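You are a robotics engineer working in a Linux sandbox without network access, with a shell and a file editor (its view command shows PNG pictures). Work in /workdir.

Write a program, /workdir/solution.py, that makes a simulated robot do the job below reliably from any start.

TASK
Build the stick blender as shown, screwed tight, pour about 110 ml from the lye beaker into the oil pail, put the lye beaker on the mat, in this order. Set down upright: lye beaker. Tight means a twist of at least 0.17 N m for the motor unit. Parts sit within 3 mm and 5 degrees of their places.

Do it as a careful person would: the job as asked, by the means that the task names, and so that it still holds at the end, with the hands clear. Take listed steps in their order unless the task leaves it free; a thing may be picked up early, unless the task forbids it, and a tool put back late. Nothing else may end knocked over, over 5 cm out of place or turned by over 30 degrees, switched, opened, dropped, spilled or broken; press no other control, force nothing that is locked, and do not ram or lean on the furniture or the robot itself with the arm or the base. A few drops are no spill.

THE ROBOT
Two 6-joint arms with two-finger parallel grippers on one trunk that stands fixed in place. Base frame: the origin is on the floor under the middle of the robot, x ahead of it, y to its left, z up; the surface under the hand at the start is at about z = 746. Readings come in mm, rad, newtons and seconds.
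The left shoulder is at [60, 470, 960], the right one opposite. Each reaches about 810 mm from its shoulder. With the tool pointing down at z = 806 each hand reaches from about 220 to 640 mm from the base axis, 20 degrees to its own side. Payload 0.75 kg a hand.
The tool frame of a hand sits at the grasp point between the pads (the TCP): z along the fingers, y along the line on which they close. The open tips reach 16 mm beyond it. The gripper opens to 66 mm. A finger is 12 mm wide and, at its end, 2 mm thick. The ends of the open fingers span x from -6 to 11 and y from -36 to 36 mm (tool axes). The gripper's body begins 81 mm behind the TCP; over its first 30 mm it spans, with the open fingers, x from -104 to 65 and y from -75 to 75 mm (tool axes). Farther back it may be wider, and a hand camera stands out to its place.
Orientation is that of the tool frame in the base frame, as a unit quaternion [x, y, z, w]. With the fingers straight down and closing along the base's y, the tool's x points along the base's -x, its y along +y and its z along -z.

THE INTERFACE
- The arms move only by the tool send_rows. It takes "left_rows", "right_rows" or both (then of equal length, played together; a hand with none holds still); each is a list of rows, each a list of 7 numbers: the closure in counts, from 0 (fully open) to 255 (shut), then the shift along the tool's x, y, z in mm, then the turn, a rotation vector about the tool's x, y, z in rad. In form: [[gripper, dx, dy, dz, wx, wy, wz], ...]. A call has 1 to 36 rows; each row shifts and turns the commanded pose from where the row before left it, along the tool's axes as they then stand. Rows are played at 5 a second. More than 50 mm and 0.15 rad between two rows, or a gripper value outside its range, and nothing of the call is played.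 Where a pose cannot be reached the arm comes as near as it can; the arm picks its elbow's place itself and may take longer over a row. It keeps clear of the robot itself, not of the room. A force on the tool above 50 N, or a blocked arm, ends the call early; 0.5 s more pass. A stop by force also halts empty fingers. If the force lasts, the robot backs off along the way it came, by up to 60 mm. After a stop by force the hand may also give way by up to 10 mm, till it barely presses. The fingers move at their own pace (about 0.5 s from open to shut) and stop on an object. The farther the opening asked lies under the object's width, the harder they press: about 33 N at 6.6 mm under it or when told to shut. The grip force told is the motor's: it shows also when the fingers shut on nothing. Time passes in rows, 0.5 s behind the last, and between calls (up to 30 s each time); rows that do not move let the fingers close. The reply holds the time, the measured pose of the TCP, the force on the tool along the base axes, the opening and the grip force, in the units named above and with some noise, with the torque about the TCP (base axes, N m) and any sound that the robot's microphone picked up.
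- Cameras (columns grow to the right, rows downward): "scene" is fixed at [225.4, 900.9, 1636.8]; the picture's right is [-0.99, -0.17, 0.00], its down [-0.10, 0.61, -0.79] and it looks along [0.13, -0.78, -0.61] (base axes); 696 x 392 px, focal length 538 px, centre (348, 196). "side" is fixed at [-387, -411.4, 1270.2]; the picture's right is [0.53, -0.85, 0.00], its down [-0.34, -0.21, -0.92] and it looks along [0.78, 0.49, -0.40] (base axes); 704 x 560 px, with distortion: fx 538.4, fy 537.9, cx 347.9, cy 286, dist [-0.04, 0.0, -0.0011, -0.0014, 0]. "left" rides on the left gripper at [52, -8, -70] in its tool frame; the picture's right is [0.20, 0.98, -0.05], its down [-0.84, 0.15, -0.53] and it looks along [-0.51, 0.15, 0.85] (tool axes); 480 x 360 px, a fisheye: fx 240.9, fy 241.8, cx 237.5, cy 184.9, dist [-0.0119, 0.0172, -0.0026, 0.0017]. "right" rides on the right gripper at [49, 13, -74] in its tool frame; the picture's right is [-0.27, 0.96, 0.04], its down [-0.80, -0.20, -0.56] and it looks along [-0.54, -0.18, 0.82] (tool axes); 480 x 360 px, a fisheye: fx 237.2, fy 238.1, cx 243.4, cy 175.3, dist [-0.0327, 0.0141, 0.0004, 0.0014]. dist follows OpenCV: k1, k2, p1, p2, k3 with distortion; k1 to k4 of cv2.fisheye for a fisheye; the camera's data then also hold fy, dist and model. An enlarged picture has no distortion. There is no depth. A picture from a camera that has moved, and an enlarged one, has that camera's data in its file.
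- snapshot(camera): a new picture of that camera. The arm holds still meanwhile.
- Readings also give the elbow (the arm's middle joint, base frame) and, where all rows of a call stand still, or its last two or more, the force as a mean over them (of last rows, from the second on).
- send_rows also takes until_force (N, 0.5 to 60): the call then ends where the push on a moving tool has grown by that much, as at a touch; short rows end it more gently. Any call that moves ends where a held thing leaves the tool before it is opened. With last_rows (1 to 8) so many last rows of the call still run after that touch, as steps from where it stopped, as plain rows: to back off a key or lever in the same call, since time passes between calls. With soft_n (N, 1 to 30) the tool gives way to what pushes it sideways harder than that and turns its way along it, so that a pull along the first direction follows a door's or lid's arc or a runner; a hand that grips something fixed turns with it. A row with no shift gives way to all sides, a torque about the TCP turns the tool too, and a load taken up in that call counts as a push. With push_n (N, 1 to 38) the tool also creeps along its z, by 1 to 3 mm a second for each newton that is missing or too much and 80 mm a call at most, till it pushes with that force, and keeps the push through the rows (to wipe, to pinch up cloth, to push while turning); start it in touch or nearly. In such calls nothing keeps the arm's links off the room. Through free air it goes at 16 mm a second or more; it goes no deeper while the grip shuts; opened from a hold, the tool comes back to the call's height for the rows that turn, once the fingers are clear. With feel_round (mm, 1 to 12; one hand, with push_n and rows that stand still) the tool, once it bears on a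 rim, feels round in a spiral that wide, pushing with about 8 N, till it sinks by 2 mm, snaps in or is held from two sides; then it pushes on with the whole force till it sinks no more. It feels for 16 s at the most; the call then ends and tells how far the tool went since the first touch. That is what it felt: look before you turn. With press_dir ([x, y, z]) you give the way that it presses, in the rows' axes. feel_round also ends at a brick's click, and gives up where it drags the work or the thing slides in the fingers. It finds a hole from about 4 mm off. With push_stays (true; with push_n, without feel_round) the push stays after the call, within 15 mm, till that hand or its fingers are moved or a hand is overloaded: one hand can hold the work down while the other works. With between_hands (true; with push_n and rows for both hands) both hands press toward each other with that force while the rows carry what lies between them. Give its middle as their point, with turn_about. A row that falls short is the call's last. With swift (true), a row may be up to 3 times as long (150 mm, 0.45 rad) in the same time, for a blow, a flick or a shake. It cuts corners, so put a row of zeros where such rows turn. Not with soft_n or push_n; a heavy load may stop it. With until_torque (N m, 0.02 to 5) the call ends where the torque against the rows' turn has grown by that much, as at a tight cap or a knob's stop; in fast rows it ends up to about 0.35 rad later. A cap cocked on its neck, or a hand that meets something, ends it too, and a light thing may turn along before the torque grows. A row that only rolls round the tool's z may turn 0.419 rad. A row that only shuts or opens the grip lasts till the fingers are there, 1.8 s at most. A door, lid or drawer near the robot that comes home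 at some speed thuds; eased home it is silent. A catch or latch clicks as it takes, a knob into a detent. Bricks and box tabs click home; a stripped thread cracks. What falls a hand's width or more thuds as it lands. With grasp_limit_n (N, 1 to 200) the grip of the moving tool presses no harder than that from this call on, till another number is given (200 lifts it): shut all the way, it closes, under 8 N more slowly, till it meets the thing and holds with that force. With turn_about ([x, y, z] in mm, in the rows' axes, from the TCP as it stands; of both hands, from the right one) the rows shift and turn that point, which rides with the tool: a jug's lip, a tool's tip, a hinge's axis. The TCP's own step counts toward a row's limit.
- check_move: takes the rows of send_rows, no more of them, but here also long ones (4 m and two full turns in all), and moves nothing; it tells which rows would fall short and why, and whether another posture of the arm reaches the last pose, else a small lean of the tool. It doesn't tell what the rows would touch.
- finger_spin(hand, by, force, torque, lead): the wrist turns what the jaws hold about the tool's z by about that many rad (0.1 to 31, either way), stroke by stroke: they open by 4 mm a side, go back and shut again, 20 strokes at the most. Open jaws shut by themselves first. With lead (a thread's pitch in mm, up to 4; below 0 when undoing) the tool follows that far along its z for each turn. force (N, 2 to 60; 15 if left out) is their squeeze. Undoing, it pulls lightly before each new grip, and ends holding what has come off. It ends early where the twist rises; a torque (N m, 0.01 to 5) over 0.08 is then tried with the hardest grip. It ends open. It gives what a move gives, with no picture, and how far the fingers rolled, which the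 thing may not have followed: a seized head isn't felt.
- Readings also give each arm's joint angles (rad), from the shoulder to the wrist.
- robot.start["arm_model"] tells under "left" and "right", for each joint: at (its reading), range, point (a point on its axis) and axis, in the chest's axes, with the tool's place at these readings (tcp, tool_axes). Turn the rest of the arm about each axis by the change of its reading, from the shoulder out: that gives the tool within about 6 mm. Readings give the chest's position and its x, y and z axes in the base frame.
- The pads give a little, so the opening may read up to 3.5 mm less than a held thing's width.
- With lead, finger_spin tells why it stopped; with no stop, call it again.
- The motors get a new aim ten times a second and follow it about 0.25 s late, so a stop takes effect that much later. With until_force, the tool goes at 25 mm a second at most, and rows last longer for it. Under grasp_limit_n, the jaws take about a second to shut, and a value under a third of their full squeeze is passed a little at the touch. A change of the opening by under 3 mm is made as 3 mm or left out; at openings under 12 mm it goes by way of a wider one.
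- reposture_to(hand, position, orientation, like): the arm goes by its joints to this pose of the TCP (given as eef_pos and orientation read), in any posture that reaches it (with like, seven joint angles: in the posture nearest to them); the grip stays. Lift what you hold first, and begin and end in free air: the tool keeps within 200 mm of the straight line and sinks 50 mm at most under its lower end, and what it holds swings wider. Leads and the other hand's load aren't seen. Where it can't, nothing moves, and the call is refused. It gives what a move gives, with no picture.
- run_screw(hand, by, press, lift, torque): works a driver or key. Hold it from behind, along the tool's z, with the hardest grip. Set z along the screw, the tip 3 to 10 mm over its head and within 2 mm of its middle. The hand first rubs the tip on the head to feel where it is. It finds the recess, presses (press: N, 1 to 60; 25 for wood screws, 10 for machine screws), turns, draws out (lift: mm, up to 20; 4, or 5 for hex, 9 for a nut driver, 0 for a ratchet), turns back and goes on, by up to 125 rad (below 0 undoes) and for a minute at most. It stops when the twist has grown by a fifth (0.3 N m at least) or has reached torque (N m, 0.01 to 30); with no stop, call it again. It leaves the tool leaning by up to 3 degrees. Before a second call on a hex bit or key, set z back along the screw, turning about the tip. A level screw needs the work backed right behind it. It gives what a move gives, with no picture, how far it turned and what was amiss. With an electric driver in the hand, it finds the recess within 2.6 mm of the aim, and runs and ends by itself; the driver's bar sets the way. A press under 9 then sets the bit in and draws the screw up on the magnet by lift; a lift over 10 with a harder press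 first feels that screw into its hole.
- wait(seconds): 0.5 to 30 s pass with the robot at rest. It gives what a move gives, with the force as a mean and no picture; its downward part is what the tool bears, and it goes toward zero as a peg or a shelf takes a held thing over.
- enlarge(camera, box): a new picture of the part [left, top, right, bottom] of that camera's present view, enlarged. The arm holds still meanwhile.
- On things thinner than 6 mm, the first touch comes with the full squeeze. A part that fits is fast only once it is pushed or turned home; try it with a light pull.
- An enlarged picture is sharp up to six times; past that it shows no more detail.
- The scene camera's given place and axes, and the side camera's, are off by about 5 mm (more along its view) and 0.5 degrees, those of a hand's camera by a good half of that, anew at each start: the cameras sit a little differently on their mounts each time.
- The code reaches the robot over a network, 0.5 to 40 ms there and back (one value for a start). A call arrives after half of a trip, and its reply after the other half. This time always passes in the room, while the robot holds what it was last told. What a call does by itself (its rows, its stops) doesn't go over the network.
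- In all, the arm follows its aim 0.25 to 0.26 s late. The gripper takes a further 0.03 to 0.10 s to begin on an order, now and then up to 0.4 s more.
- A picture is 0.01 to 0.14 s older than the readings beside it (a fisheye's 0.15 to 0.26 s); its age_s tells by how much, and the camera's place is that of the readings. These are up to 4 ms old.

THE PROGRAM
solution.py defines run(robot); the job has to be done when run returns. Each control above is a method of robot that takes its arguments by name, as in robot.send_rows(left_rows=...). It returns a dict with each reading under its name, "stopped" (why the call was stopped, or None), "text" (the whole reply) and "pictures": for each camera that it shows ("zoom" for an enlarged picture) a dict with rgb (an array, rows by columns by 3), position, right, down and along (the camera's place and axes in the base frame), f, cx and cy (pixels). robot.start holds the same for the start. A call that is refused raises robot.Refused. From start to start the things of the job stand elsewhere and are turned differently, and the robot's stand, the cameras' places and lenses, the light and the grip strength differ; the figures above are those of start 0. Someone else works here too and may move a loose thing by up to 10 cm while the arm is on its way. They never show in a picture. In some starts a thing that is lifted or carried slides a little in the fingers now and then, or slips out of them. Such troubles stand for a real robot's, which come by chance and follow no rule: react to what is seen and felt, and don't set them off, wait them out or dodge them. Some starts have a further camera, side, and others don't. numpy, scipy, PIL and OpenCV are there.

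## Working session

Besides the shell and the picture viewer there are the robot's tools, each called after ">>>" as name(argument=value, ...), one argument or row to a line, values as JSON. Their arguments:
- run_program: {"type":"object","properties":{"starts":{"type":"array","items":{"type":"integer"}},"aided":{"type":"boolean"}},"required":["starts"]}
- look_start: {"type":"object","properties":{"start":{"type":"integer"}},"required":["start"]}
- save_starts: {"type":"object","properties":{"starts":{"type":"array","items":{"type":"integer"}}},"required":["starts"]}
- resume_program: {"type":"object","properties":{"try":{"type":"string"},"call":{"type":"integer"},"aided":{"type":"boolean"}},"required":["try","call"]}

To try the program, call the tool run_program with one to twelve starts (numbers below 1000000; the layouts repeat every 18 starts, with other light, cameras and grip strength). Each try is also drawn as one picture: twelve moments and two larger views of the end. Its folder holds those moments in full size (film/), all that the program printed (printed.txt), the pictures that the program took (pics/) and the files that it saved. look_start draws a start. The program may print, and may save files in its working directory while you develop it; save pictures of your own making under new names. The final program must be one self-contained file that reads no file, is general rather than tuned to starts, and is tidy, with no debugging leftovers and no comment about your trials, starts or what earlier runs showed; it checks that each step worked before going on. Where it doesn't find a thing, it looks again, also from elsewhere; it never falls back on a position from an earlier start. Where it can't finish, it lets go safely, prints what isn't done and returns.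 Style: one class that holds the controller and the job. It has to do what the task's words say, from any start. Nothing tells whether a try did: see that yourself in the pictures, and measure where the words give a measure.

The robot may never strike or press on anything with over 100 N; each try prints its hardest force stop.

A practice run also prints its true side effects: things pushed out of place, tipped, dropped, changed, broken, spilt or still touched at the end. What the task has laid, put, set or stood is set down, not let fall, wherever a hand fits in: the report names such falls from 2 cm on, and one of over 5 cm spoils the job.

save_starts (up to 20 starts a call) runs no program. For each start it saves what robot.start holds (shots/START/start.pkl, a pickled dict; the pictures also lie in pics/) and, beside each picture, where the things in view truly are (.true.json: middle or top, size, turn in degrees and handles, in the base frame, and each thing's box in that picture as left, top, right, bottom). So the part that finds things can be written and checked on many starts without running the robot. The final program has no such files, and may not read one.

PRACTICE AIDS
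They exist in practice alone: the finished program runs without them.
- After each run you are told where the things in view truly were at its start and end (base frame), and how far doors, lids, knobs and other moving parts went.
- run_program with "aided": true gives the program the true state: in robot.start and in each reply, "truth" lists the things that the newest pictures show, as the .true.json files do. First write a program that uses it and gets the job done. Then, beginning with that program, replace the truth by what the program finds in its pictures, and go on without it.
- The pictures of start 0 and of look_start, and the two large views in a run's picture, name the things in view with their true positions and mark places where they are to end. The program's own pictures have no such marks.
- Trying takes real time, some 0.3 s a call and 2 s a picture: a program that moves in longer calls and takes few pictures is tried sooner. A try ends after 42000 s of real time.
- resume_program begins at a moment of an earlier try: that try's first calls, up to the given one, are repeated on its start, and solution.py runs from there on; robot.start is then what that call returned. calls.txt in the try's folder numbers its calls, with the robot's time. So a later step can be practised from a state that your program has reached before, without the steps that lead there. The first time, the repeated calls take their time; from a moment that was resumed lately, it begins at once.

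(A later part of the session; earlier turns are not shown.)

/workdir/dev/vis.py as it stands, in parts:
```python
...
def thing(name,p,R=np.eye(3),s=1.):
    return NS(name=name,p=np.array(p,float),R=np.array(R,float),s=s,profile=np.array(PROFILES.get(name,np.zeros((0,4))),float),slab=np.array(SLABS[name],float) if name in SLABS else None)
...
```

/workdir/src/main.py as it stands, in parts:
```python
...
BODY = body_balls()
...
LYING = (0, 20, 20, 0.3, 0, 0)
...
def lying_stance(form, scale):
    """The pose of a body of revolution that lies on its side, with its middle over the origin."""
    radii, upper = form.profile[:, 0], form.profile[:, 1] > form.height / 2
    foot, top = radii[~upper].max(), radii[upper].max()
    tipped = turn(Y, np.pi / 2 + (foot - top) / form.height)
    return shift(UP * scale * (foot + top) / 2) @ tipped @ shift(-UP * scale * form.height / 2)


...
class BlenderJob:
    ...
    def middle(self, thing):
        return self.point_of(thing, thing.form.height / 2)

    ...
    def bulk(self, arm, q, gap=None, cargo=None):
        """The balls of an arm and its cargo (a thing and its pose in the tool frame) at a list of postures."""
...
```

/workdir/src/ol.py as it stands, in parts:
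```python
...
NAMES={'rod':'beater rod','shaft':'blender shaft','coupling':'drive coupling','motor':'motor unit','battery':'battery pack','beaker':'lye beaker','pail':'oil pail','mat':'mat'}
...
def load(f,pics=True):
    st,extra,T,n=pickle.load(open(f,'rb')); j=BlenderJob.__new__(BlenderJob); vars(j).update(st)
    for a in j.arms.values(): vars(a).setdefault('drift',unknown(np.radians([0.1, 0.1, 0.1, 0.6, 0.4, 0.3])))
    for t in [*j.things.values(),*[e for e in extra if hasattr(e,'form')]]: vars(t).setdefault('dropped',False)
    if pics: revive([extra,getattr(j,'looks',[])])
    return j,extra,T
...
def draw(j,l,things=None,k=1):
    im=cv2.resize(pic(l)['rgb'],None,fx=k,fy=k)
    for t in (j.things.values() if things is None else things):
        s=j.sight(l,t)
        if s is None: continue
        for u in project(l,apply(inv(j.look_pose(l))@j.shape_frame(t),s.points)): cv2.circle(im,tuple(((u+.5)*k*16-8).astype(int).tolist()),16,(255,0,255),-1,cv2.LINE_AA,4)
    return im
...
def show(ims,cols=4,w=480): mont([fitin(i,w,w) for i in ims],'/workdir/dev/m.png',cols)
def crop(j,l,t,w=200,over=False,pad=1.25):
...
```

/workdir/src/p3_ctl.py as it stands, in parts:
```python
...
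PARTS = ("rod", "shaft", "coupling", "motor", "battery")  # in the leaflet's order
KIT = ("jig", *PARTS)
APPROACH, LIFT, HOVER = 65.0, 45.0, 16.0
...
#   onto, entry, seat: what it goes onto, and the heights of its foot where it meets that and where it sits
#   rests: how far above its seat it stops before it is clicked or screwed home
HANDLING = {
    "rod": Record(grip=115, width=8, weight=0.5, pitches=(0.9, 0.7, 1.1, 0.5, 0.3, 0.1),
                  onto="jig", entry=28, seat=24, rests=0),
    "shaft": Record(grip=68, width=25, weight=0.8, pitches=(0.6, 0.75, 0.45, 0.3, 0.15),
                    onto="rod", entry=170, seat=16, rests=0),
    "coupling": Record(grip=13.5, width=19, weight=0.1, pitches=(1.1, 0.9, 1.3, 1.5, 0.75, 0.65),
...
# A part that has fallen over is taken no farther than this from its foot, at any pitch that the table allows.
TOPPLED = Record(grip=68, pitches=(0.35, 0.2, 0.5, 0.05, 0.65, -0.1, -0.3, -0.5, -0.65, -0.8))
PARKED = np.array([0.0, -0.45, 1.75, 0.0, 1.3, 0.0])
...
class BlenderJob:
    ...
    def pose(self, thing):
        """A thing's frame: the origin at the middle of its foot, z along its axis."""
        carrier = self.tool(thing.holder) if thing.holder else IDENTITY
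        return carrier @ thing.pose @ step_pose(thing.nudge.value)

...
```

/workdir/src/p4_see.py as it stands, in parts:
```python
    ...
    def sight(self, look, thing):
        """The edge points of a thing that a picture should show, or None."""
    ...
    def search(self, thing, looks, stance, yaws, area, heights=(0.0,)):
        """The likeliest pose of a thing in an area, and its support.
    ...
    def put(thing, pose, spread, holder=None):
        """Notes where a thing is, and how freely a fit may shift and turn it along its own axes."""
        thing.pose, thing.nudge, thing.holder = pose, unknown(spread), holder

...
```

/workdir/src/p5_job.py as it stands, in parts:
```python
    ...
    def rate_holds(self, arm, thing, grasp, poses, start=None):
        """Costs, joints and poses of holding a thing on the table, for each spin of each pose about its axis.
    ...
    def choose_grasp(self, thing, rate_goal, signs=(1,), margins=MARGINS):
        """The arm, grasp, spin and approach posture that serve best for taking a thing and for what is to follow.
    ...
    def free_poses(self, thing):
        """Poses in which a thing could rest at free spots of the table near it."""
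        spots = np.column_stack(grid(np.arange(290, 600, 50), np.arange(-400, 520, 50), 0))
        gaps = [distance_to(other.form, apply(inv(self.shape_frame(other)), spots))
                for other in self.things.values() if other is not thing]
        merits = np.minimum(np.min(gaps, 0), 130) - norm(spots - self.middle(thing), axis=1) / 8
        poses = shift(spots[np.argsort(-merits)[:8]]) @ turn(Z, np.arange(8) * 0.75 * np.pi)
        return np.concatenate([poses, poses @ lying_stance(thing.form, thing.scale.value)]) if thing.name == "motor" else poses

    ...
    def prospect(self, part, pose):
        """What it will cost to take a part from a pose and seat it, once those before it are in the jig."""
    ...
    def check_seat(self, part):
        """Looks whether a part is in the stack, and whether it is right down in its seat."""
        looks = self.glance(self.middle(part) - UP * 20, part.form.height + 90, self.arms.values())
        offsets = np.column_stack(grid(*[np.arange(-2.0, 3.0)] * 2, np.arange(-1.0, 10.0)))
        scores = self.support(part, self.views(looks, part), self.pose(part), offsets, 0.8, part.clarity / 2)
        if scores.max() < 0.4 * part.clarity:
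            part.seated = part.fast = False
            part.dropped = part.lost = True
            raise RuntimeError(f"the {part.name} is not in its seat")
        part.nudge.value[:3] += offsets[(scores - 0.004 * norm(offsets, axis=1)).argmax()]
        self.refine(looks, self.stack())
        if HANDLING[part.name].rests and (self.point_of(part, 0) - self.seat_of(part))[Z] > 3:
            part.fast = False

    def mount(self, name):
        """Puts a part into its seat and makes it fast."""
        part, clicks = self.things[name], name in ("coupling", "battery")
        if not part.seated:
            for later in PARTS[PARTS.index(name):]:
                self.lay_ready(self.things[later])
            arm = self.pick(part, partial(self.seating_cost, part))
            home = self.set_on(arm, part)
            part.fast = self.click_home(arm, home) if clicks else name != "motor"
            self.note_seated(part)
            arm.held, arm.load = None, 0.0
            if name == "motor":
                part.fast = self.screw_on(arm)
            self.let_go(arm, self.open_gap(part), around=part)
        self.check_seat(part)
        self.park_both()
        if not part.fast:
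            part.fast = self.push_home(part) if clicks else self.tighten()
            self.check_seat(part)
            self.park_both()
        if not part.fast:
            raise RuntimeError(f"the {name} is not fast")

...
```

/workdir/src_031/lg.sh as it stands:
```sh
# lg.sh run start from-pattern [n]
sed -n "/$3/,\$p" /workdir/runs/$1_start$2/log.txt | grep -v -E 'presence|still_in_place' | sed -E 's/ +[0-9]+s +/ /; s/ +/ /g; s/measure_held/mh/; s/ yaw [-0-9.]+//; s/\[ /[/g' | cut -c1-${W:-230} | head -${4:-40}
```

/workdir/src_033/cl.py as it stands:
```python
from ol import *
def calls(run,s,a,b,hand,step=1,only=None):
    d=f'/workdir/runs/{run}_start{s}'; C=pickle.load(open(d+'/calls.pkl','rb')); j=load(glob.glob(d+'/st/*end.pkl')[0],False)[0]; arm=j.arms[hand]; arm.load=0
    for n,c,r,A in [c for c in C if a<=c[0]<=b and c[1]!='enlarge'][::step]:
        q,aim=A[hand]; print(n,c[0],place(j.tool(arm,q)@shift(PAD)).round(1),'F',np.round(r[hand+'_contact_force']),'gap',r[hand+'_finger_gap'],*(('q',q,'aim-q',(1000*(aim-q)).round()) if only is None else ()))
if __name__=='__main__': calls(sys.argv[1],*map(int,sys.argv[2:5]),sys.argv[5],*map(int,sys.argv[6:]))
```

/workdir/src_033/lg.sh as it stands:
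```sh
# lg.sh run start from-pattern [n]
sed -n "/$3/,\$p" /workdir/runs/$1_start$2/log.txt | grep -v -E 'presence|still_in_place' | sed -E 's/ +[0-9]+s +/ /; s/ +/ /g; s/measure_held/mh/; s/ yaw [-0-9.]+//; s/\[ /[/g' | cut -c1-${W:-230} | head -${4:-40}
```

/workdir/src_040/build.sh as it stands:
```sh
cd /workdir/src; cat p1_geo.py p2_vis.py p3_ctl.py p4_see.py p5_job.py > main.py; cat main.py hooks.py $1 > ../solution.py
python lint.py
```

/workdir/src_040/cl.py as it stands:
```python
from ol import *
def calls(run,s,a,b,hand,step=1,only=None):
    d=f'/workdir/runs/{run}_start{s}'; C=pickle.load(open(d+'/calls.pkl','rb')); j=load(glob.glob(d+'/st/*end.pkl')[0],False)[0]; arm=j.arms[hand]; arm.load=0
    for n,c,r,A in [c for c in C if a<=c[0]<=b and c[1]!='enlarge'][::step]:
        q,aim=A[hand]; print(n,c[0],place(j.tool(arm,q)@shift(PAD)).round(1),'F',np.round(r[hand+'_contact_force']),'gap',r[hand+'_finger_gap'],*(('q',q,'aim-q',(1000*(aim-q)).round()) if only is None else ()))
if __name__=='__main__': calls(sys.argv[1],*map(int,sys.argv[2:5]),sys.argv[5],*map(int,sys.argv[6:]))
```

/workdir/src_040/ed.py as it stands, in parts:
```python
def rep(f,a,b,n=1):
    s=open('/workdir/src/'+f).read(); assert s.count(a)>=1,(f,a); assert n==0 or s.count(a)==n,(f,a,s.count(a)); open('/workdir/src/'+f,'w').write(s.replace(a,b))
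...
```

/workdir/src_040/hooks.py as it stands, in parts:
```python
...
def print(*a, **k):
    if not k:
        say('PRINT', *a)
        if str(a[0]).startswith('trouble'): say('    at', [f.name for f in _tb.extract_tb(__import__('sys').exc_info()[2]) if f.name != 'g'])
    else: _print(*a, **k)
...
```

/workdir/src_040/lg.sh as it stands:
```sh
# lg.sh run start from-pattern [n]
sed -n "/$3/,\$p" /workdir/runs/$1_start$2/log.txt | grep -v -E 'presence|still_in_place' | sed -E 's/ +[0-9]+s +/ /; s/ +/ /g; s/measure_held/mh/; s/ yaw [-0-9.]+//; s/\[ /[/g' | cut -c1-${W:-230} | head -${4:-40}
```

>>> run_program(
  starts=[69,70,71,72,73,74,75,76],
  aided=true,
)

```text
start 69: the program ran to its end; ended at 892 s after 707 calls; force stops 0; side effects: none; picture: runs/041_start69/film.png
truly, at the start (base frame, mm): beater rod middle [546.0, -11.0, 830.0], turned 59.0 degrees; blender shaft middle [323.0, 207.0, 827.0], turned 141.0 degrees; drive coupling middle [416.0, 262.0, 762.0], turned -117.0 degrees; motor unit middle [266.0, 44.0, 780.0], turned -90.0 degrees; battery pack middle [481.0, 192.0, 777.0], turned 88.0 degrees; lye beaker middle [242.0, -172.0, 799.0], turned 98.0 degrees; oil pail middle [384.0, -118.0, 799.0], turned -86.0 degrees; mat top [404.0, -324.0, 754.0], turned -100.0 degrees
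truly, at the end (base frame, mm): beater rod middle [445.0, 24.0, 856.0], turned 126.0 degrees; blender shaft middle [445.0, 25.0, 844.0], turned 133.0 degrees; drive coupling middle [445.0, 24.0, 936.0], turned -59.0 degrees; motor unit middle [445.0, 25.0, 975.0], turned 104.0 degrees; battery pack middle [439.0, 299.0, 777.0], turned 65.0 degrees; lye beaker middle [242.0, -172.0, 799.0], turned 98.0 degrees; oil pail middle [384.0, -118.0, 799.0], turned -86.0 degrees; mat top [404.0, -324.0, 754.0], turned -100.0 degrees

start 70: the program ran to its end; ended at 917 s after 785 calls; force stops 0; side effects: none; picture: runs/041_start70/film.png
truly, at the start (base frame, mm): beater rod middle [315.0, 199.0, 816.0], turned -10.0 degrees; blender shaft middle [393.0, 161.0, 813.0], turned 2.0 degrees; drive coupling middle [369.0, 48.0, 751.0], turned -1.0 degrees; motor unit middle [563.0, 106.0, 769.0], turned -168.0 degrees; battery pack middle [340.0, -23.0, 766.0], turned 139.0 degrees; lye beaker middle [380.0, -249.0, 789.0], turned -158.0 degrees; oil pail middle [537.0, -255.0, 789.0], turned 119.0 degrees; mat top [496.0, -380.0, 744.0], turned -96.0 degrees
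truly, at the end (base frame, mm): beater rod middle [513.0, -30.0, 840.0], turned -52.0 degrees; blender shaft middle [513.0, -29.0, 829.0], turned -30.0 degrees; drive coupling middle [513.0, -30.0, 916.0], turned 50.0 degrees; motor unit middle [513.0, -29.0, 953.0], turned 5.0 degrees; battery pack middle [513.0, -29.0, 1031.0], turned 129.0 degrees; lye beaker middle [380.0, -249.0, 789.0], turned -158.0 degrees; oil pail middle [537.0, -255.0, 789.0], turned 119.0 degrees; mat top [496.0, -380.0, 744.0], turned -96.0 degrees

start 71: the program ran to its end; ended at 820 s after 622 calls; force stops 0; side effects: none; picture: runs/041_start71/film.png
truly, at the start (base frame, mm): beater rod middle [314.0, 108.0, 810.0], turned -114.0 degrees; blender shaft middle [530.0, 315.0, 807.0], turned -161.0 degrees; drive coupling middle [260.0, 354.0, 746.0], turned 100.0 degrees; motor unit middle [408.0, 239.0, 763.0], turned -91.0 degrees; battery pack middle [336.0, 297.0, 760.0], turned -84.0 degrees; lye beaker middle [273.0, -288.0, 783.0], turned 44.0 degrees; oil pail middle [378.0, -95.0, 783.0], turned -172.0 degrees; mat top [423.0, -290.0, 738.0], turned -94.0 degrees
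truly, at the end (base frame, mm): beater rod middle [430.0, 60.0, 834.0], turned -75.0 degrees; blender shaft middle [430.0, 61.0, 823.0], turned 75.0 degrees; drive coupling middle [431.0, 60.0, 910.0], turned 47.0 degrees; motor unit middle [430.0, 61.0, 946.0], turned 149.0 degrees; battery pack middle [439.0, 300.0, 760.0], turned -4.0 degrees; lye beaker middle [273.0, -288.0, 783.0], turned 44.0 degrees; oil pail middle [378.0, -95.0, 783.0], turned -172.0 degrees; mat top [423.0, -290.0, 738.0], turned -94.0 degrees

start 72: the program ran to its end; ended at 1060 s after 934 calls; force stops 0; side effects: none; picture: runs/041_start72/film.png
truly, at the start (base frame, mm): beater rod middle [422.0, 267.0, 821.0], turned -65.0 degrees; blender shaft middle [326.0, 3.0, 818.0], turned 133.0 degrees; drive coupling middle [305.0, -68.0, 756.0], turned -77.0 degrees; motor unit middle [559.0, 163.0, 774.0], turned -73.0 degrees; battery pack middle [612.0, 252.0, 771.0], turned -20.0 degrees; lye beaker middle [306.0, -178.0, 793.0], turned 25.0 degrees; oil pail middle [491.0, -131.0, 794.0], turned -164.0 degrees; mat top [438.0, -331.0, 749.0], turned -104.0 degrees
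truly, at the end (base frame, mm): beater rod middle [501.0, 14.0, 846.0], turned 149.0 degrees; blender shaft middle [501.0, 13.0, 835.0], turned -61.0 degrees; drive coupling middle [457.0, -59.0, 755.0], turned -30.0 degrees; motor unit middle [559.0, 163.0, 774.0], turned -73.0 degrees; battery pack middle [612.0, 252.0, 771.0], turned -20.0 degrees; lye beaker middle [306.0, -178.0, 793.0], turned 25.0 degrees; oil pail middle [491.0, -131.0, 794.0], turned -164.0 degrees; mat top [438.0, -331.0, 749.0], turned -104.0 degrees

start 73: the program ran to its end; ended at 1338 s after 1103 calls; force stops 0; side effects: none; picture: runs/041_start73/film.png
truly, at the start (base frame, mm): beater rod middle [362.0, 162.0, 802.0], turned -54.0 degrees; blender shaft middle [550.0, 206.0, 799.0], turned 136.0 degrees; drive coupling middle [339.0, 218.0, 744.0], turned -132.0 degrees; motor unit middle [289.0, 417.0, 760.0], turned -110.0 degrees; battery pack middle [354.0, -11.0, 757.0], turned 135.0 degrees; lye beaker middle [409.0, -336.0, 782.0], turned 10.0 degrees; oil pail middle [388.0, -202.0, 782.0], turned 98.0 degrees; mat top [522.0, -365.0, 738.0], turned -84.0 degrees
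truly, at the end (base frame, mm): beater rod middle [467.0, -19.0, 824.0], turned 168.0 degrees; blender shaft middle [466.0, -19.0, 814.0], turned -56.0 degrees; drive coupling middle [467.0, -19.0, 893.0], turned 67.0 degrees; motor unit middle [466.0, -19.0, 926.0], turned -108.0 degrees; battery pack middle [337.0, 196.0, 757.0], turned -30.0 degrees; lye beaker middle [409.0, -336.0, 782.0], turned 10.0 degrees; oil pail middle [388.0, -202.0, 782.0], turned 98.0 degrees; mat top [522.0, -365.0, 738.0], turned -84.0 degrees

start 74: the program ran to its end; ended at 976 s after 788 calls; force stops 0; side effects: none; picture: runs/041_start74/film.png
truly, at the start (base frame, mm): beater rod middle [248.0, 30.0, 809.0], turned 85.0 degrees; blender shaft middle [503.0, 218.0, 806.0], turned -123.0 degrees; drive coupling middle [537.0, -5.0, 747.0], turned 113.0 degrees; motor unit middle [309.0, 206.0, 764.0], turned 104.0 degrees; battery pack middle [432.0, 126.0, 761.0], turned -83.0 degrees; lye beaker middle [227.0, -91.0, 784.0], turned 21.0 degrees; oil pail middle [417.0, -188.0, 785.0], turned -153.0 degrees; mat top [445.0, -343.0, 740.0], turned -85.0 degrees
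truly, at the end (base frame, mm): beater rod middle [396.0, 3.0, 833.0], turned -155.0 degrees; blender shaft middle [397.0, 3.0, 822.0], turned 47.0 degrees; drive coupling middle [396.0, 3.0, 906.0], turned -114.0 degrees; motor unit middle [397.0, 3.0, 942.0], turned -90.0 degrees; battery pack middle [397.0, 3.0, 1018.0], turned -120.0 degrees; lye beaker middle [227.0, -91.0, 784.0], turned 21.0 degrees; oil pail middle [417.0, -188.0, 785.0], turned -153.0 degrees; mat top [445.0, -343.0, 740.0], turned -85.0 degrees

start 75: the program ran to its end; ended at 194 s after 139 calls; force stops 0; side effects: none; picture: runs/041_start75/film.png
truly, at the start (base frame, mm): beater rod middle [270.0, 382.0, 822.0], turned 62.0 degrees; blender shaft middle [263.0, 10.0, 819.0], turned -174.0 degrees; drive coupling middle [424.0, 392.0, 759.0], turned 95.0 degrees; motor unit middle [454.0, 273.0, 776.0], turned -17.0 degrees; battery pack middle [300.0, 90.0, 773.0], turned -52.0 degrees; lye beaker middle [345.0, -174.0, 797.0], turned 52.0 degrees; oil pail middle [483.0, -119.0, 797.0], turned 90.0 degrees; mat top [520.0, -259.0, 752.0], turned -80.0 degrees
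truly, at the end (base frame, mm): beater rod middle [241.0, 499.0, 759.0], turned -14.0 degrees; blender shaft middle [263.0, 10.0, 819.0], turned -174.0 degrees; drive coupling middle [424.0, 392.0, 759.0], turned 95.0 degrees; motor unit middle [454.0, 273.0, 776.0], turned -17.0 degrees; battery pack middle [300.0, 90.0, 773.0], turned -52.0 degrees; lye beaker middle [345.0, -174.0, 797.0], turned 52.0 degrees; oil pail middle [483.0, -119.0, 797.0], turned 90.0 degrees; mat top [520.0, -259.0, 752.0], turned -80.0 degrees

start 76: the program ran to its end; ended at 1101 s after 932 calls; force stops 0; side effects: none; picture: runs/041_start76/film.png
truly, at the start (base frame, mm): beater rod middle [354.0, 220.0, 811.0], turned -168.0 degrees; blender shaft middle [359.0, 115.0, 808.0], turned 111.0 degrees; drive coupling middle [566.0, -102.0, 748.0], turned 51.0 degrees; motor unit middle [545.0, 411.0, 765.0], turned -49.0 degrees; battery pack middle [472.0, 138.0, 762.0], turned 9.0 degrees; lye beaker middle [487.0, -225.0, 785.0], turned -83.0 degrees; oil pail middle [317.0, -84.0, 785.0], turned -139.0 degrees; mat top [427.0, -355.0, 740.0], turned -98.0 degrees
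truly, at the end (base frame, mm): beater rod middle [458.0, -6.0, 835.0], turned -164.0 degrees; blender shaft middle [458.0, -6.0, 824.0], turned -143.0 degrees; drive coupling middle [458.0, -6.0, 910.0], turned -167.0 degrees; motor unit middle [458.0, -6.0, 946.0], turned -105.0 degrees; battery pack middle [458.0, -6.0, 1024.0], turned 70.0 degrees; lye beaker middle [487.0, -225.0, 785.0], turned -83.0 degrees; oil pail middle [317.0, -86.0, 785.0], turned -140.0 degrees; mat top [427.0, -355.0, 740.0], turned -98.0 degrees
```

```bash
cd /workdir/src && for s in 69 70 71 72 73 74 75 76; do echo "== $s"; grep -E "PRINT|find_again|Error|NONE" ../runs/041_start$s/log.txt | sed -E 's/ +[0-9]+s +/ /; s/ +/ /g; s/PRINT (trouble: )?//; s/ yaw.*//' | uniq | cut -c1-110 | head -11; done
```

```text
== 69
120 DROPPED rod
136 find_again rod [ 580. -150. 10.6] tilt 94.7 | true-est [-0.5 -7.7 0.4] tilt 95
690 INVERTED
701 find_again battery [442. 300.1 25.9] tilt 180.0 | true-est [ 0.8 -1.3 0.1] tilt 180
702 choose_grasp battery margin -3.0 NONE
702 the battery cannot be taken
703 choose_grasp battery margin -3.0 NONE
703 the battery cannot be taken
704 choose_grasp battery margin -3.0 NONE
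704 the battery cannot be taken
705 choose_grasp battery margin -3.0 NONE
== 70
201 DROPPED shaft
219 find_again shaft [369.9 215.2 71.7] tilt 0.0 | true-est [-0.2 -0. 0.3] tilt 0
695 DROPPED battery
711 find_again battery [342.5 -23.8 24.6] tilt 0.0 | true-est [ 0.9 -0.1 0.4] tilt 0
785 all done
== 71
275 DROPPED coupling
293 find_again coupling [291. 325. 9.8] tilt 90.0 | true-est [ 0.1 -0.7 0.2] tilt 90
294 choose_grasp coupling margin -3.0 NONE
605 INVERTED
616 find_again battery [440.3 297.6 24.5] tilt 180.0 | true-est [-0.2 1. 0.5] tilt 180
617 choose_grasp battery margin -3.0 NONE
617 the battery cannot be taken
618 choose_grasp battery margin -3.0 NONE
618 the battery cannot be taken
619 choose_grasp battery margin -3.0 NONE
619 the battery cannot be taken
== 72
121 DROPPED rod
125 the left arm cannot follow its path
136 find_again rod [387.2 344.8 10.3] tilt 94.7 | true-est [ 0.9 0.1 -0.3] tilt 95
228 DROPPED shaft
244 find_again shaft [397. 157.2 28.9] tilt 91.6 | true-est [-1.3 -0.2 -0.9] tilt 93
358 DROPPED coupling
479 the coupling is nowhere to be seen
479 at ['attempt', 'find_lost', 'find_again']
597 the coupling is nowhere to be seen
597 at ['attempt', 'find_lost', 'find_again']
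711 the coupling is nowhere to be seen
== 73
184 DROPPED shaft
200 find_again shaft [579.5 393.4 25.8] tilt 91.6 | true-est [ 0. -0.2 -0.8] tilt 93
450 the shaft does not go into its seat
1086 INVERTED
1097 find_again battery [341.3 197.9 22.2] tilt 180.0 | true-est [ 1.2 0.5 -0.2] tilt 180
1098 choose_grasp battery margin -3.0 NONE
1098 the battery cannot be taken
1099 choose_grasp battery margin -3.0 NONE
1099 the battery cannot be taken
1100 choose_grasp battery margin -3.0 NONE
1100 the battery cannot be taken
== 74
276 DROPPED coupling
292 find_again coupling [485.4 78.7 9.5] tilt 90.0 | true-est [ 3.4 6.2 -0.5] tilt 90
293 choose_grasp coupling margin -3.0 NONE
309 find_again coupling [488.6 86. 9.5] tilt 90.0 | true-est [ 0.1 -1.1 -0.5] tilt 90
697 DROPPED battery
713 find_again battery [407.6 138.7 23.8] tilt 0.0 | true-est [0.1 0.2 0.2] tilt 0
788 all done
== 75
118 DROPPED rod
133 find_again rod [236.8 497.2 10.2] tilt 94.7 | true-est [ 1.2 3.5 -0.2] tilt 95
134 choose_grasp rod margin -3.0 NONE
134 the rod cannot be taken
135 choose_grasp rod margin -3.0 NONE
135 the rod cannot be taken
136 choose_grasp rod margin -3.0 NONE
136 the rod cannot be taken
137 choose_grasp rod margin -3.0 NONE
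137 the rod cannot be taken
138 choose_grasp rod margin -3.0 NONE
== 76
187 DROPPED shaft
204 find_again shaft [361.7 69.1 28.3] tilt 91.6 | true-est [ 0.5 0.8 -0.3] tilt 93
385 find_again coupling [ 500.1 -140. 10.1] tilt 0.0 | true-est [0.4 0.3 0.9] tilt 0
850 DROPPED battery
866 find_again battery [484.7 138.5 24.2] tilt 0.0 | true-est [ 0.2 -0.4 0.8] tilt 0
932 all done
```

```bash
cd /workdir/src && W=170 sh lg.sh 041 73 'find_again shaft' 16; rm -f ../dev/m.png; cat > t3.py <<'E'
from ol import *
ims=[]
for f in sorted(glob.glob(f'../runs/041_start72/st/*_find.pkl'))[11:15]:
    j,(t,L,a),T=load(f); R=T[NAMES[t.name]]; print(f[-12:],len(L),a.ravel(),{k:R[k] for k in ('centre','yaw','tilt')},t.clarity)
    c=np.array(R['centre'][:2],float); st=lying_stance(t.form,t.scale.value)
    t0=time.time(); p,s=j.search(t,L,st,(0,2*np.pi),c+[[-20],[20]]); j.put(t,p,LYING); print('  near',j.middle(t),p[:3,2],s)
    if len(L)>30 and not ims: ims=[crop(j,l,t,160,False,3) for l in L if j.sight(l,t)][:6]
    p,s=j.search(t,L,st,(0,2*np.pi),a); j.put(t,p,LYING); print('  area',j.middle(t),p[:3,2],s,time.time()-t0)
show(ims,6,160)
E
python t3.py
```

```text
200 find_again shaft [579.5 393.4 25.8] tilt 91.6 | true-est [0. -0.2 -0.8] tilt 93 
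201 mount =========== shaft 041_mount.pkl
201 choose_grasp shaft margin 6.0 left cost 0.68 pitch 0.20 q [-0.06 0.92 0.87 -0.22 1.55 -0.67]
233 mh 0.42 n=4 pad [2.1 -0.8 62.7] shaft [473.1 -15. 245.1] tilt 2.0 | true-est [-0.8 -0.6 -1.1] tilt 2 044 foot [0.4 3.9 165.8] 
239 mh 0.49 n=4 pad [2.2 -1. 62.7] shaft [474.6 -16.5 238.3] tilt 0.4 | true-est [-0.3 -0.1 -0.3] tilt 0 045 foot [2.1 0. 159. ] 
268 lower 8.9 
273 mh 0.48 n=4 pad [2.2 -0.9 62.6] shaft [474.3 -18. 86.7] tilt 0.2 | true-est [0.1 0.4 -0.7] tilt 0 046 foot [0.6 -1.7 7.3] 
279 mh 0.44 n=4 pad [2.2 -0.9 62.3] shaft [473.2 -16.8 238.3] tilt 0.3 | true-est [-0.8 0.2 -0.3] tilt 0 047 foot [-0.3 0.6 159. ] 
302 lower 8.7 
307 mh 0.47 n=4 pad [1.8 -0.9 62.4] shaft [474.3 -17.6 86.6] tilt 0.5 | true-est [0.1 -0. -0.6] tilt 0 048 foot [1.1 -1.4 7.2] 
313 mh 0.45 n=4 pad [2.4 -1. 62.7] shaft [471.6 -18.1 239.2] tilt 0.3 | true-est [-0.2 -0.5 -0.2] tilt 0 049 foot [-0.8 -1.3 159.8] 
337 lower 7.8 
342 mh 0.47 n=4 pad [2. -0.8 62.7] shaft [473.5 -17.6 85.7] tilt 0.2 | true-est [-0.2 0. -0.7] tilt 0 050 foot [0.4 -0.2 6.3] 
348 mh 0.45 n=4 pad [2.2 -0.8 62.8] shaft [472.9 -17.4 239.3] tilt 0.2 | true-est [-0.5 -0.2 -0.3] tilt 0 051 foot [-0.4 -0.5 160. ] 
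373 lower 8.8 
378 mh 0.47 n=4 pad [2.1 -1. 62.5] shaft [474. -18.7 86.9] tilt 0.4 | true-est [-0.6 0.1 0.1] tilt 0 052 foot [0.3 -1.8 7.5] 
072_find.pkl 6 [ 159.37 -184.24  419.37   75.76] {'centre': [457.0, -59.0, 755.0], 'yaw': -30.0, 'tilt': 90} 0.5971447568961556
  near [458.74 -55.63   9.91] [0.2  0.98 0.  ] 0.191560157805116
  area [230.59 -92.58   9.91] [ 0.99 -0.15  0.  ] 0.21627596326404722 0.783801794052124
073_find.pkl 9 [ 159.37 -184.24  419.37   75.76] {'centre': [457.0, -59.0, 755.0], 'yaw': -30.0, 'tilt': 90} 0.5971447568961556
  near [458.74 -55.63   9.91] [0.2  0.98 0.  ] 0.19636229604111236
  area [ 185.41 -191.53    9.91] [ 0.99 -0.15  0.  ] 0.15777976626019327 1.1829469203948975
074_find.pkl 12 [ 159.37 -184.24  419.37   75.76] {'centre': [457.0, -59.0, 755.0], 'yaw': -30.0, 'tilt': 90} 0.5971447568961556
  near [460.37 -56.44   9.91] [0.33 0.94 0.  ] 0.20052475871241382
  area [262.89  41.54   9.91] [ 0.99 -0.14  0.  ] 0.1319985468959675 1.6041910648345947
075_find.pkl 65 [ 200. -520.  700.  620.] {'centre': [457.0, -59.0, 755.0], 'yaw': -30.0, 'tilt': 90} 0.5971447568961556
  near [458.74 -55.63   9.91] [0.2  0.98 0.  ] 0.13403598141397483
  area [400.63 611.1    9.91] [ 0.99 -0.15  0.  ] 0.20983647742935774 10.310324907302856
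```

View /workdir/dev/m.png

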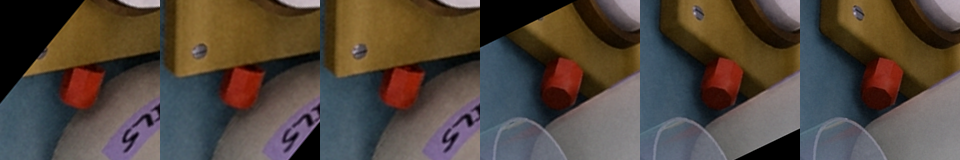

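```bash
cd /workdir/src && python cl.py 041 73 258 269 left; W=170 sh lg.sh 041 73 'does not go into' 12; rm -f ../dev/m.png; cat > t3.py <<'E'
from ol import *
j,(t,L),T=load('../runs/041_start73/st/046_find_in_hand.pkl')
a=t.holder; c,r=j.bulk(a,a.q[None]); print((c[0,:len(BODY.link),2]-BODY.radius).round()[14:])
show([draw(j,l,[]) for l in L],4,330)
E
python t3.py
```

```text
258 s [475.9 -19.6 130.9] F [-10.   7.   5.] gap 20.8 q [-0.63  0.83  1.52  0.97 -0.86 -0.64] aim-q [  3. -15.  -8.  -4.  -8.   1.]
259 s [475.7 -19.6 122.9] F [-10.   7.   5.] gap 20.8 q [-0.63  0.85  1.52  0.96 -0.87 -0.63] aim-q [  3. -15.  -8.  -2.  -6.   0.]
260 s [475.8 -20.2 115.2] F [-9.  6.  6.] gap 20.8 q [-0.63  0.87  1.51  0.95 -0.87 -0.62] aim-q [  4. -16.  -6.  -2.  -6.   3.]
261 s [475.8 -20.  107.8] F [-9.  7.  4.] gap 20.8 q [-0.63  0.89  1.5   0.94 -0.88 -0.6 ] aim-q [  4. -17.  -6.  -3.  -6.   1.]
262 s [475.1 -20.1 102.7] F [-10.   6.   5.] gap 20.8 q [-0.63  0.9   1.5   0.94 -0.88 -0.59] aim-q [  4. -15.  -7.  -7.  -6.   3.]
263 s [475.4 -20.4  99.1] F [-10.   7.   5.] gap 20.8 q [-0.63  0.91  1.49  0.94 -0.88 -0.59] aim-q [  4. -13.  -5. -12.  -9.   8.]
264 s [475.7 -19.4  93.6] F [ 0. -1.  3.] gap 20.8 q [-0.63  0.92  1.49  0.93 -0.88 -0.58] aim-q [  4. -14.   8.  -6. -12.   2.]
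265 s [475.7 -20.5  92.3] F [-10.   6.   5.] gap 20.8 q [-0.63  0.93  1.48  0.93 -0.89 -0.59] aim-q [  4. -14.  -4. -11. -10.  14.]
266 s [475.1 -19.6  87.4] F [-1. -0.  3.] gap 20.8 q [-0.63  0.94  1.49  0.92 -0.89 -0.57] aim-q [  5. -15.   6.  -3. -10.   3.]
267 s [474.9 -20.6  87.5] F [-12.   7.   7.] gap 20.8 q [-0.63  0.94  1.48  0.93 -0.89 -0.57] aim-q [  5.  -9.  -7.  -7. -12.   9.]
268 s [475.4 -21.2  88.1] F [-14.  11.  10.] gap 20.8 q [-0.63  0.95  1.48  0.92 -0.9  -0.57] aim-q [  5.  -6.  -7. -10.  -5.  12.]
269 w [475.4 -21.2  88.1] F [-14.  11.   9.] gap 20.8 q [-0.63  0.95  1.48  0.92 -0.9  -0.57] aim-q [  5.  -6.  -7. -10.  -5.  12.]
450 PRINT trouble: the shaft does not go into its seat
450 at ['attempt', 'mount', '_set_on2', 'set_on']
450 free_hands =========== 057_free_hands.pkl
457 carry_over shaft [490. 300. 0.] 058
467 lower 2.2 
473 mount =========== shaft 059_mount.pkl
473 choose_grasp shaft margin 6.0 left cost 0.50 pitch 0.60 q [0.01 0.32 2.24 1.37 -0.72 -0.69]
502 mh 0.39 n=4 pad [1.2 -1.3 63.6] shaft [471.1 -16.4 255.9] tilt 0.3 | true-est [-0.7 -0.2 0.1] tilt 0 066 foot [-1.5 -0.1 176.5] 
508 mh 0.47 n=4 pad [1. -1.4 64. ] shaft [474. -16.7 241.3] tilt 0.6 | true-est [-0.6 0.1 -0.3] tilt 1 067 foot [1.9 -0.3 161.9] 
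517 lower 109.6 
522 mh 0.45 n=4 pad [1.3 -1.1 64. ] shaft [475. -17.9 188.7] tilt 1.2 | true-est [-0.6 0.3 0.3] tilt 1 068 foot [2.3 -1.1 109.4] 
528 mh 0.45 n=4 pad [1.2 -1.5 64. ] shaft [472.6 -19.2 238.4] tilt 0.5 | true-est [-0.3 -0.4 0.6] tilt 0 069 foot [-0. -3.4 159.1] 
[121.  86.  80.  97.  97.  97.  97.  97.  73.  73.  73.  73.  73. 125. 160.  30.  79.  79.  85.  80.  79.  89.  77.  91.  70.  96.  79.  79.  85.  80.  79.  88.  77.  91.  70.  95.]
```

View /workdir/dev/m.png

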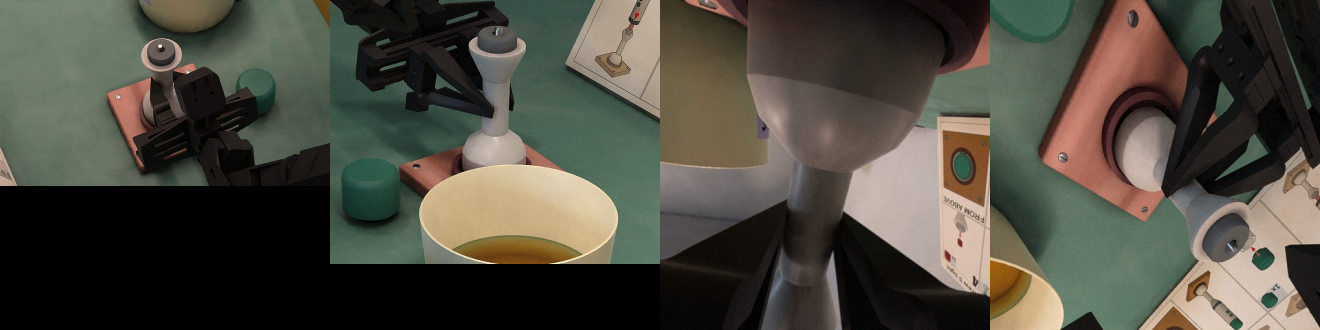

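```bash
cd /workdir/src && python - <<'E'
from ed import *
rep('p3_ctl.py','entry=170, seat=16, rests=0','entry=170, seat=16, rests=7')
rep('p3_ctl.py','how far above its seat it stops before it is clicked or screwed home','how far above its seat it may stop before it is let go, clicked or screwed home')
rep('p5_job.py','if HANDLING[part.name].rests and (self.point_of','if part.name not in LOOSE_PARTS and (self.point_of')
rep('p3_ctl.py','''KIT = ("jig"''','''LOOSE_PARTS, CLICKING_PARTS = ("rod", "shaft"), ("coupling", "battery")
KIT = ("jig"''')
rep('p5_job.py','''name in ("coupling", "battery")''','''name in CLICKING_PARTS''')
rep('p5_job.py','''if clicks else name != "motor"''','''if clicks else name in LOOSE_PARTS''')
rep('p5_job.py','''        return np.concatenate([poses, poses @ lying_stance(thing.form, thing.scale.value)]) if thing.name == "motor" else poses''','''        if thing.name == "motor" or thing.name in PARTS and thing.dropped:
            return np.concatenate([poses, poses @ lying_stance(thing.form, thing.scale.value)])
        return poses''')
rep('p3_ctl.py','-0.3, -0.5, -0.65, -0.8))','-0.3, 0.8, -0.5, -0.65, -0.8))')
E
sh build.sh; cat > t1.py <<'E'
from ol import *
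for s,n in ((69,'battery'),(71,'battery'),(73,'battery'),(75,'rod')):
    j,_,T=load(glob.glob(f'../runs/041_start{s}/st/*end.pkl')[0],False)
    t=j.things[n]; t0=time.time()
    poses=np.array([p for p in j.free_poses(t) if j.prospect(t,p)<3])
    c=j.choose_grasp(t,lambda a,g,_:j.rate_holds(a,t,g,poses)[0].min(),(1,-1))
    print(s,n,len(poses),c.cost,time.time()-t0,j.choose_grasp(t,partial(j.seating_cost,t)).cost,j.pose(t)[:3,2])
E
python t1.py
```

```text
LINT unused {'profile'}
69 battery 16 1.332379333346931 3.540900945663452 inf [ 0. -0. -1.]
71 battery 16 1.400014543195636 3.227465867996216 inf [ 0. -0. -1.]
73 battery 16 1.396258610241316 3.609428644180298 inf [ 0. -0. -1.]
75 rod 14 inf 3.462477684020996 inf [ 0.11  0.99 -0.08]
```

```bash
cd /workdir/runs && for d in 034_* 037_* 040_* 041_*; do ls $d/pics | grep -q side && echo -n "$d:S " || echo -n "$d:- "; done | sed 's/_start/_/g'; echo; cd ../src; awk 'length>120' main.py | wc -l; awk 'length>120 {print FILENAME": "FNR": "$0}' p?_*.py; cat lint.py
```

```text
034_16:S 034_33:S 034_37:S 034_38:S 034_39:S 034_40:S 034_43:S 034_45:S 034_46:S 034_47:S 034_48:S 034_50:S 037_16:S 037_38:S 037_43:S 037_51:S 037_52:S 037_53:S 037_54:S 037_55:S 037_56:S 037_59:S 037_60:S 037_62:S 040_63:S 040_64:S 040_65:S 040_66:S 040_67:S 040_68:S 041_69:S 041_70:S 041_71:S 041_72:S 041_73:S 041_74:S 041_75:S 041_76:S 
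20
p1_geo.py: 87:     squares = (centres ** 2).sum(-1)[..., None] + (others ** 2).sum(-1)[..., None, :] - 2 * centres @ np.swapaxes(others, -1, -2)
p2_vis.py: 160:     pose[:3, :3] = Rotation.from_matrix(np.column_stack([picture[axis] for axis in ("right", "down", "along")])).as_matrix()
p2_vis.py: 230:     before, middle, after, clearness = (values[np.arange(len(best)), best] for values in (before, middle, after, clearness))
p2_vis.py: 231:     return steps[2:-2][best] + np.clip((before - after) / np.minimum(2 * (before + after) - 4 * middle, -1e-6), -0.5, 0.5), clearness
p4_see.py: 24:         azimuth, pitch, roll, distance = self.random.uniform(*zip((-np.pi, np.pi), pitches, (-1.2, 1.2), distances), (4000, 4)).T
p4_see.py: 47:             merits = aside - norm(eyes - target, axis=1) / 400 - strain(postures) - 0.15 * norm(postures - arm.q, axis=1)
p4_see.py: 105:             near = np.flatnonzero(middle @ middle - (rays @ middle) ** 2 < (thing.form.radius + 3) ** 2 + thing.form.height ** 2 / 4)
p4_see.py: 116:         if middle[Z] < 5 or (abs(project(look, middle) - look.size / 2) > look.size / 2 + 1.5 * extent * look.focal / middle[Z]).any():
p4_see.py: 121:         return Record(look=look, thing=thing, points=points[shown], directions=directions[shown]) if shown.sum() > 5 else None
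p4_see.py: 130:         slots = [(numbers, i) for numbers in [*shared, *(thing.nudge for thing in things)] for i in np.flatnonzero(numbers.spread)]
p4_see.py: 234:             candidates = [max((best_near(spot, yaw + more, tile, views) for more in turns), key=lambda candidate: candidate[0])
p4_see.py: 320:             scores.append(self.support(jig, views, pose, np.column_stack(grid(*[np.arange(-5.0, 6.0)] * 2, 0)), 0.8).max())
p4_see.py: 362:         self.fit(looks, [thing for thing in self.things.values() if thing.name != "leaflet"], reaches, self.calibration())
p4_see.py: 394:         looks = self.glance(self.middle(thing), width, [other for other in self.arms.values() if other is arm or other.held])
p5_job.py: 115:             self.settle(arm, self.drawn_back(self.pose(thing) @ turn(Z, choice.spin) @ choice.grasp, APPROACH - 12), within=1.5)
p5_job.py: 183:         return self.point_of(below, below.form.height) * [1, 1, 0] + UP * self.point_of(self.things["jig"], handling.seat)
p5_job.py: 249:         self.watch(self.other(arm), seat + np.column_stack(grid([-35, 35], [-35, 35], [0, clear, clear + 40])), (0.15, 0.7))
p5_job.py: 361:                 ways = self.ways_to_stack(arm, self.pose(motor) @ turn(Z, SPINS) @ self.grasp(motor, *how), OPENING, 0.3)
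p5_job.py: 547:         pose, top = self.pose(thing), max(self.point_of(self.things[name], SHAPES[name].height)[Z] for name in self.stack())
p5_job.py: 588:         steps = [("find the things", self.survey), *((f"mount the {name}", partial(self.mount, name)) for name in PARTS),
import ast,builtins,symtable
src=open('/workdir/src/main.py').read(); T=ast.parse(src)
defs={n.name for n in ast.walk(T) if isinstance(n,ast.FunctionDef)}
A=[n for n in ast.walk(T) if isinstance(n,ast.Attribute) and isinstance(n.value,ast.Name) and n.value.id=='self']
st={n.attr for n in A if isinstance(n.ctx,ast.Store)}; ld={n.attr for n in A if isinstance(n.ctx,ast.Load)}
meth={n.name for c in T.body if isinstance(c,ast.ClassDef) for n in c.body if isinstance(n,ast.FunctionDef)}
top=symtable.symtable(src,'m','exec'); G={s.get_name() for s in top.get_symbols() if s.is_assigned() or s.is_imported()}
used=set()
def walk(t):
    for s in t.get_symbols():
        if s.is_global() and s.is_referenced(): used.add(s.get_name())
    [walk(c) for c in t.get_children()]
walk(top)
o={'undefined':(ld-st-meth-{'trace','trace_pour'})|(used-G-set(dir(builtins))),'unused':((st|meth)-ld|G-used)-{'run','__init__'}}
for f in ast.walk(T):
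    if isinstance(f,ast.FunctionDef):
        N=[n for n in ast.walk(f) if isinstance(n,ast.Name)]
        o['unused']|={f.name+'.'+x for x in ({n.id for n in N if isinstance(n.ctx,ast.Store)}|{a.arg for a in f.args.args})-{n.id for n in N if isinstance(n.ctx,ast.Load)} if x[0]!='_'}
for k,v in o.items():
    if v: print('LINT',k,v)
```

```bash
cd /workdir; for d in shots/* runs/*; do [ -d $d/pics ] && { ls $d/pics | grep -q side || echo -n "$d "; }; done; echo; ls shots | tr '\n' ' '; grep -l side src/x*.py src/hooks.py; ls runs/041_start69/pics | head -6
```

```text
runs/010_start3 runs/013_start3 runs/020_start3 runs/023_start3 runs/033_start33 
0 1 10 11 12 13 14 15 16 17 18 19 2 3 4 5 6 7 8 9 000_left.json
000_left.png
000_right.json
000_right.png
000_scene.json
000_scene.png
```

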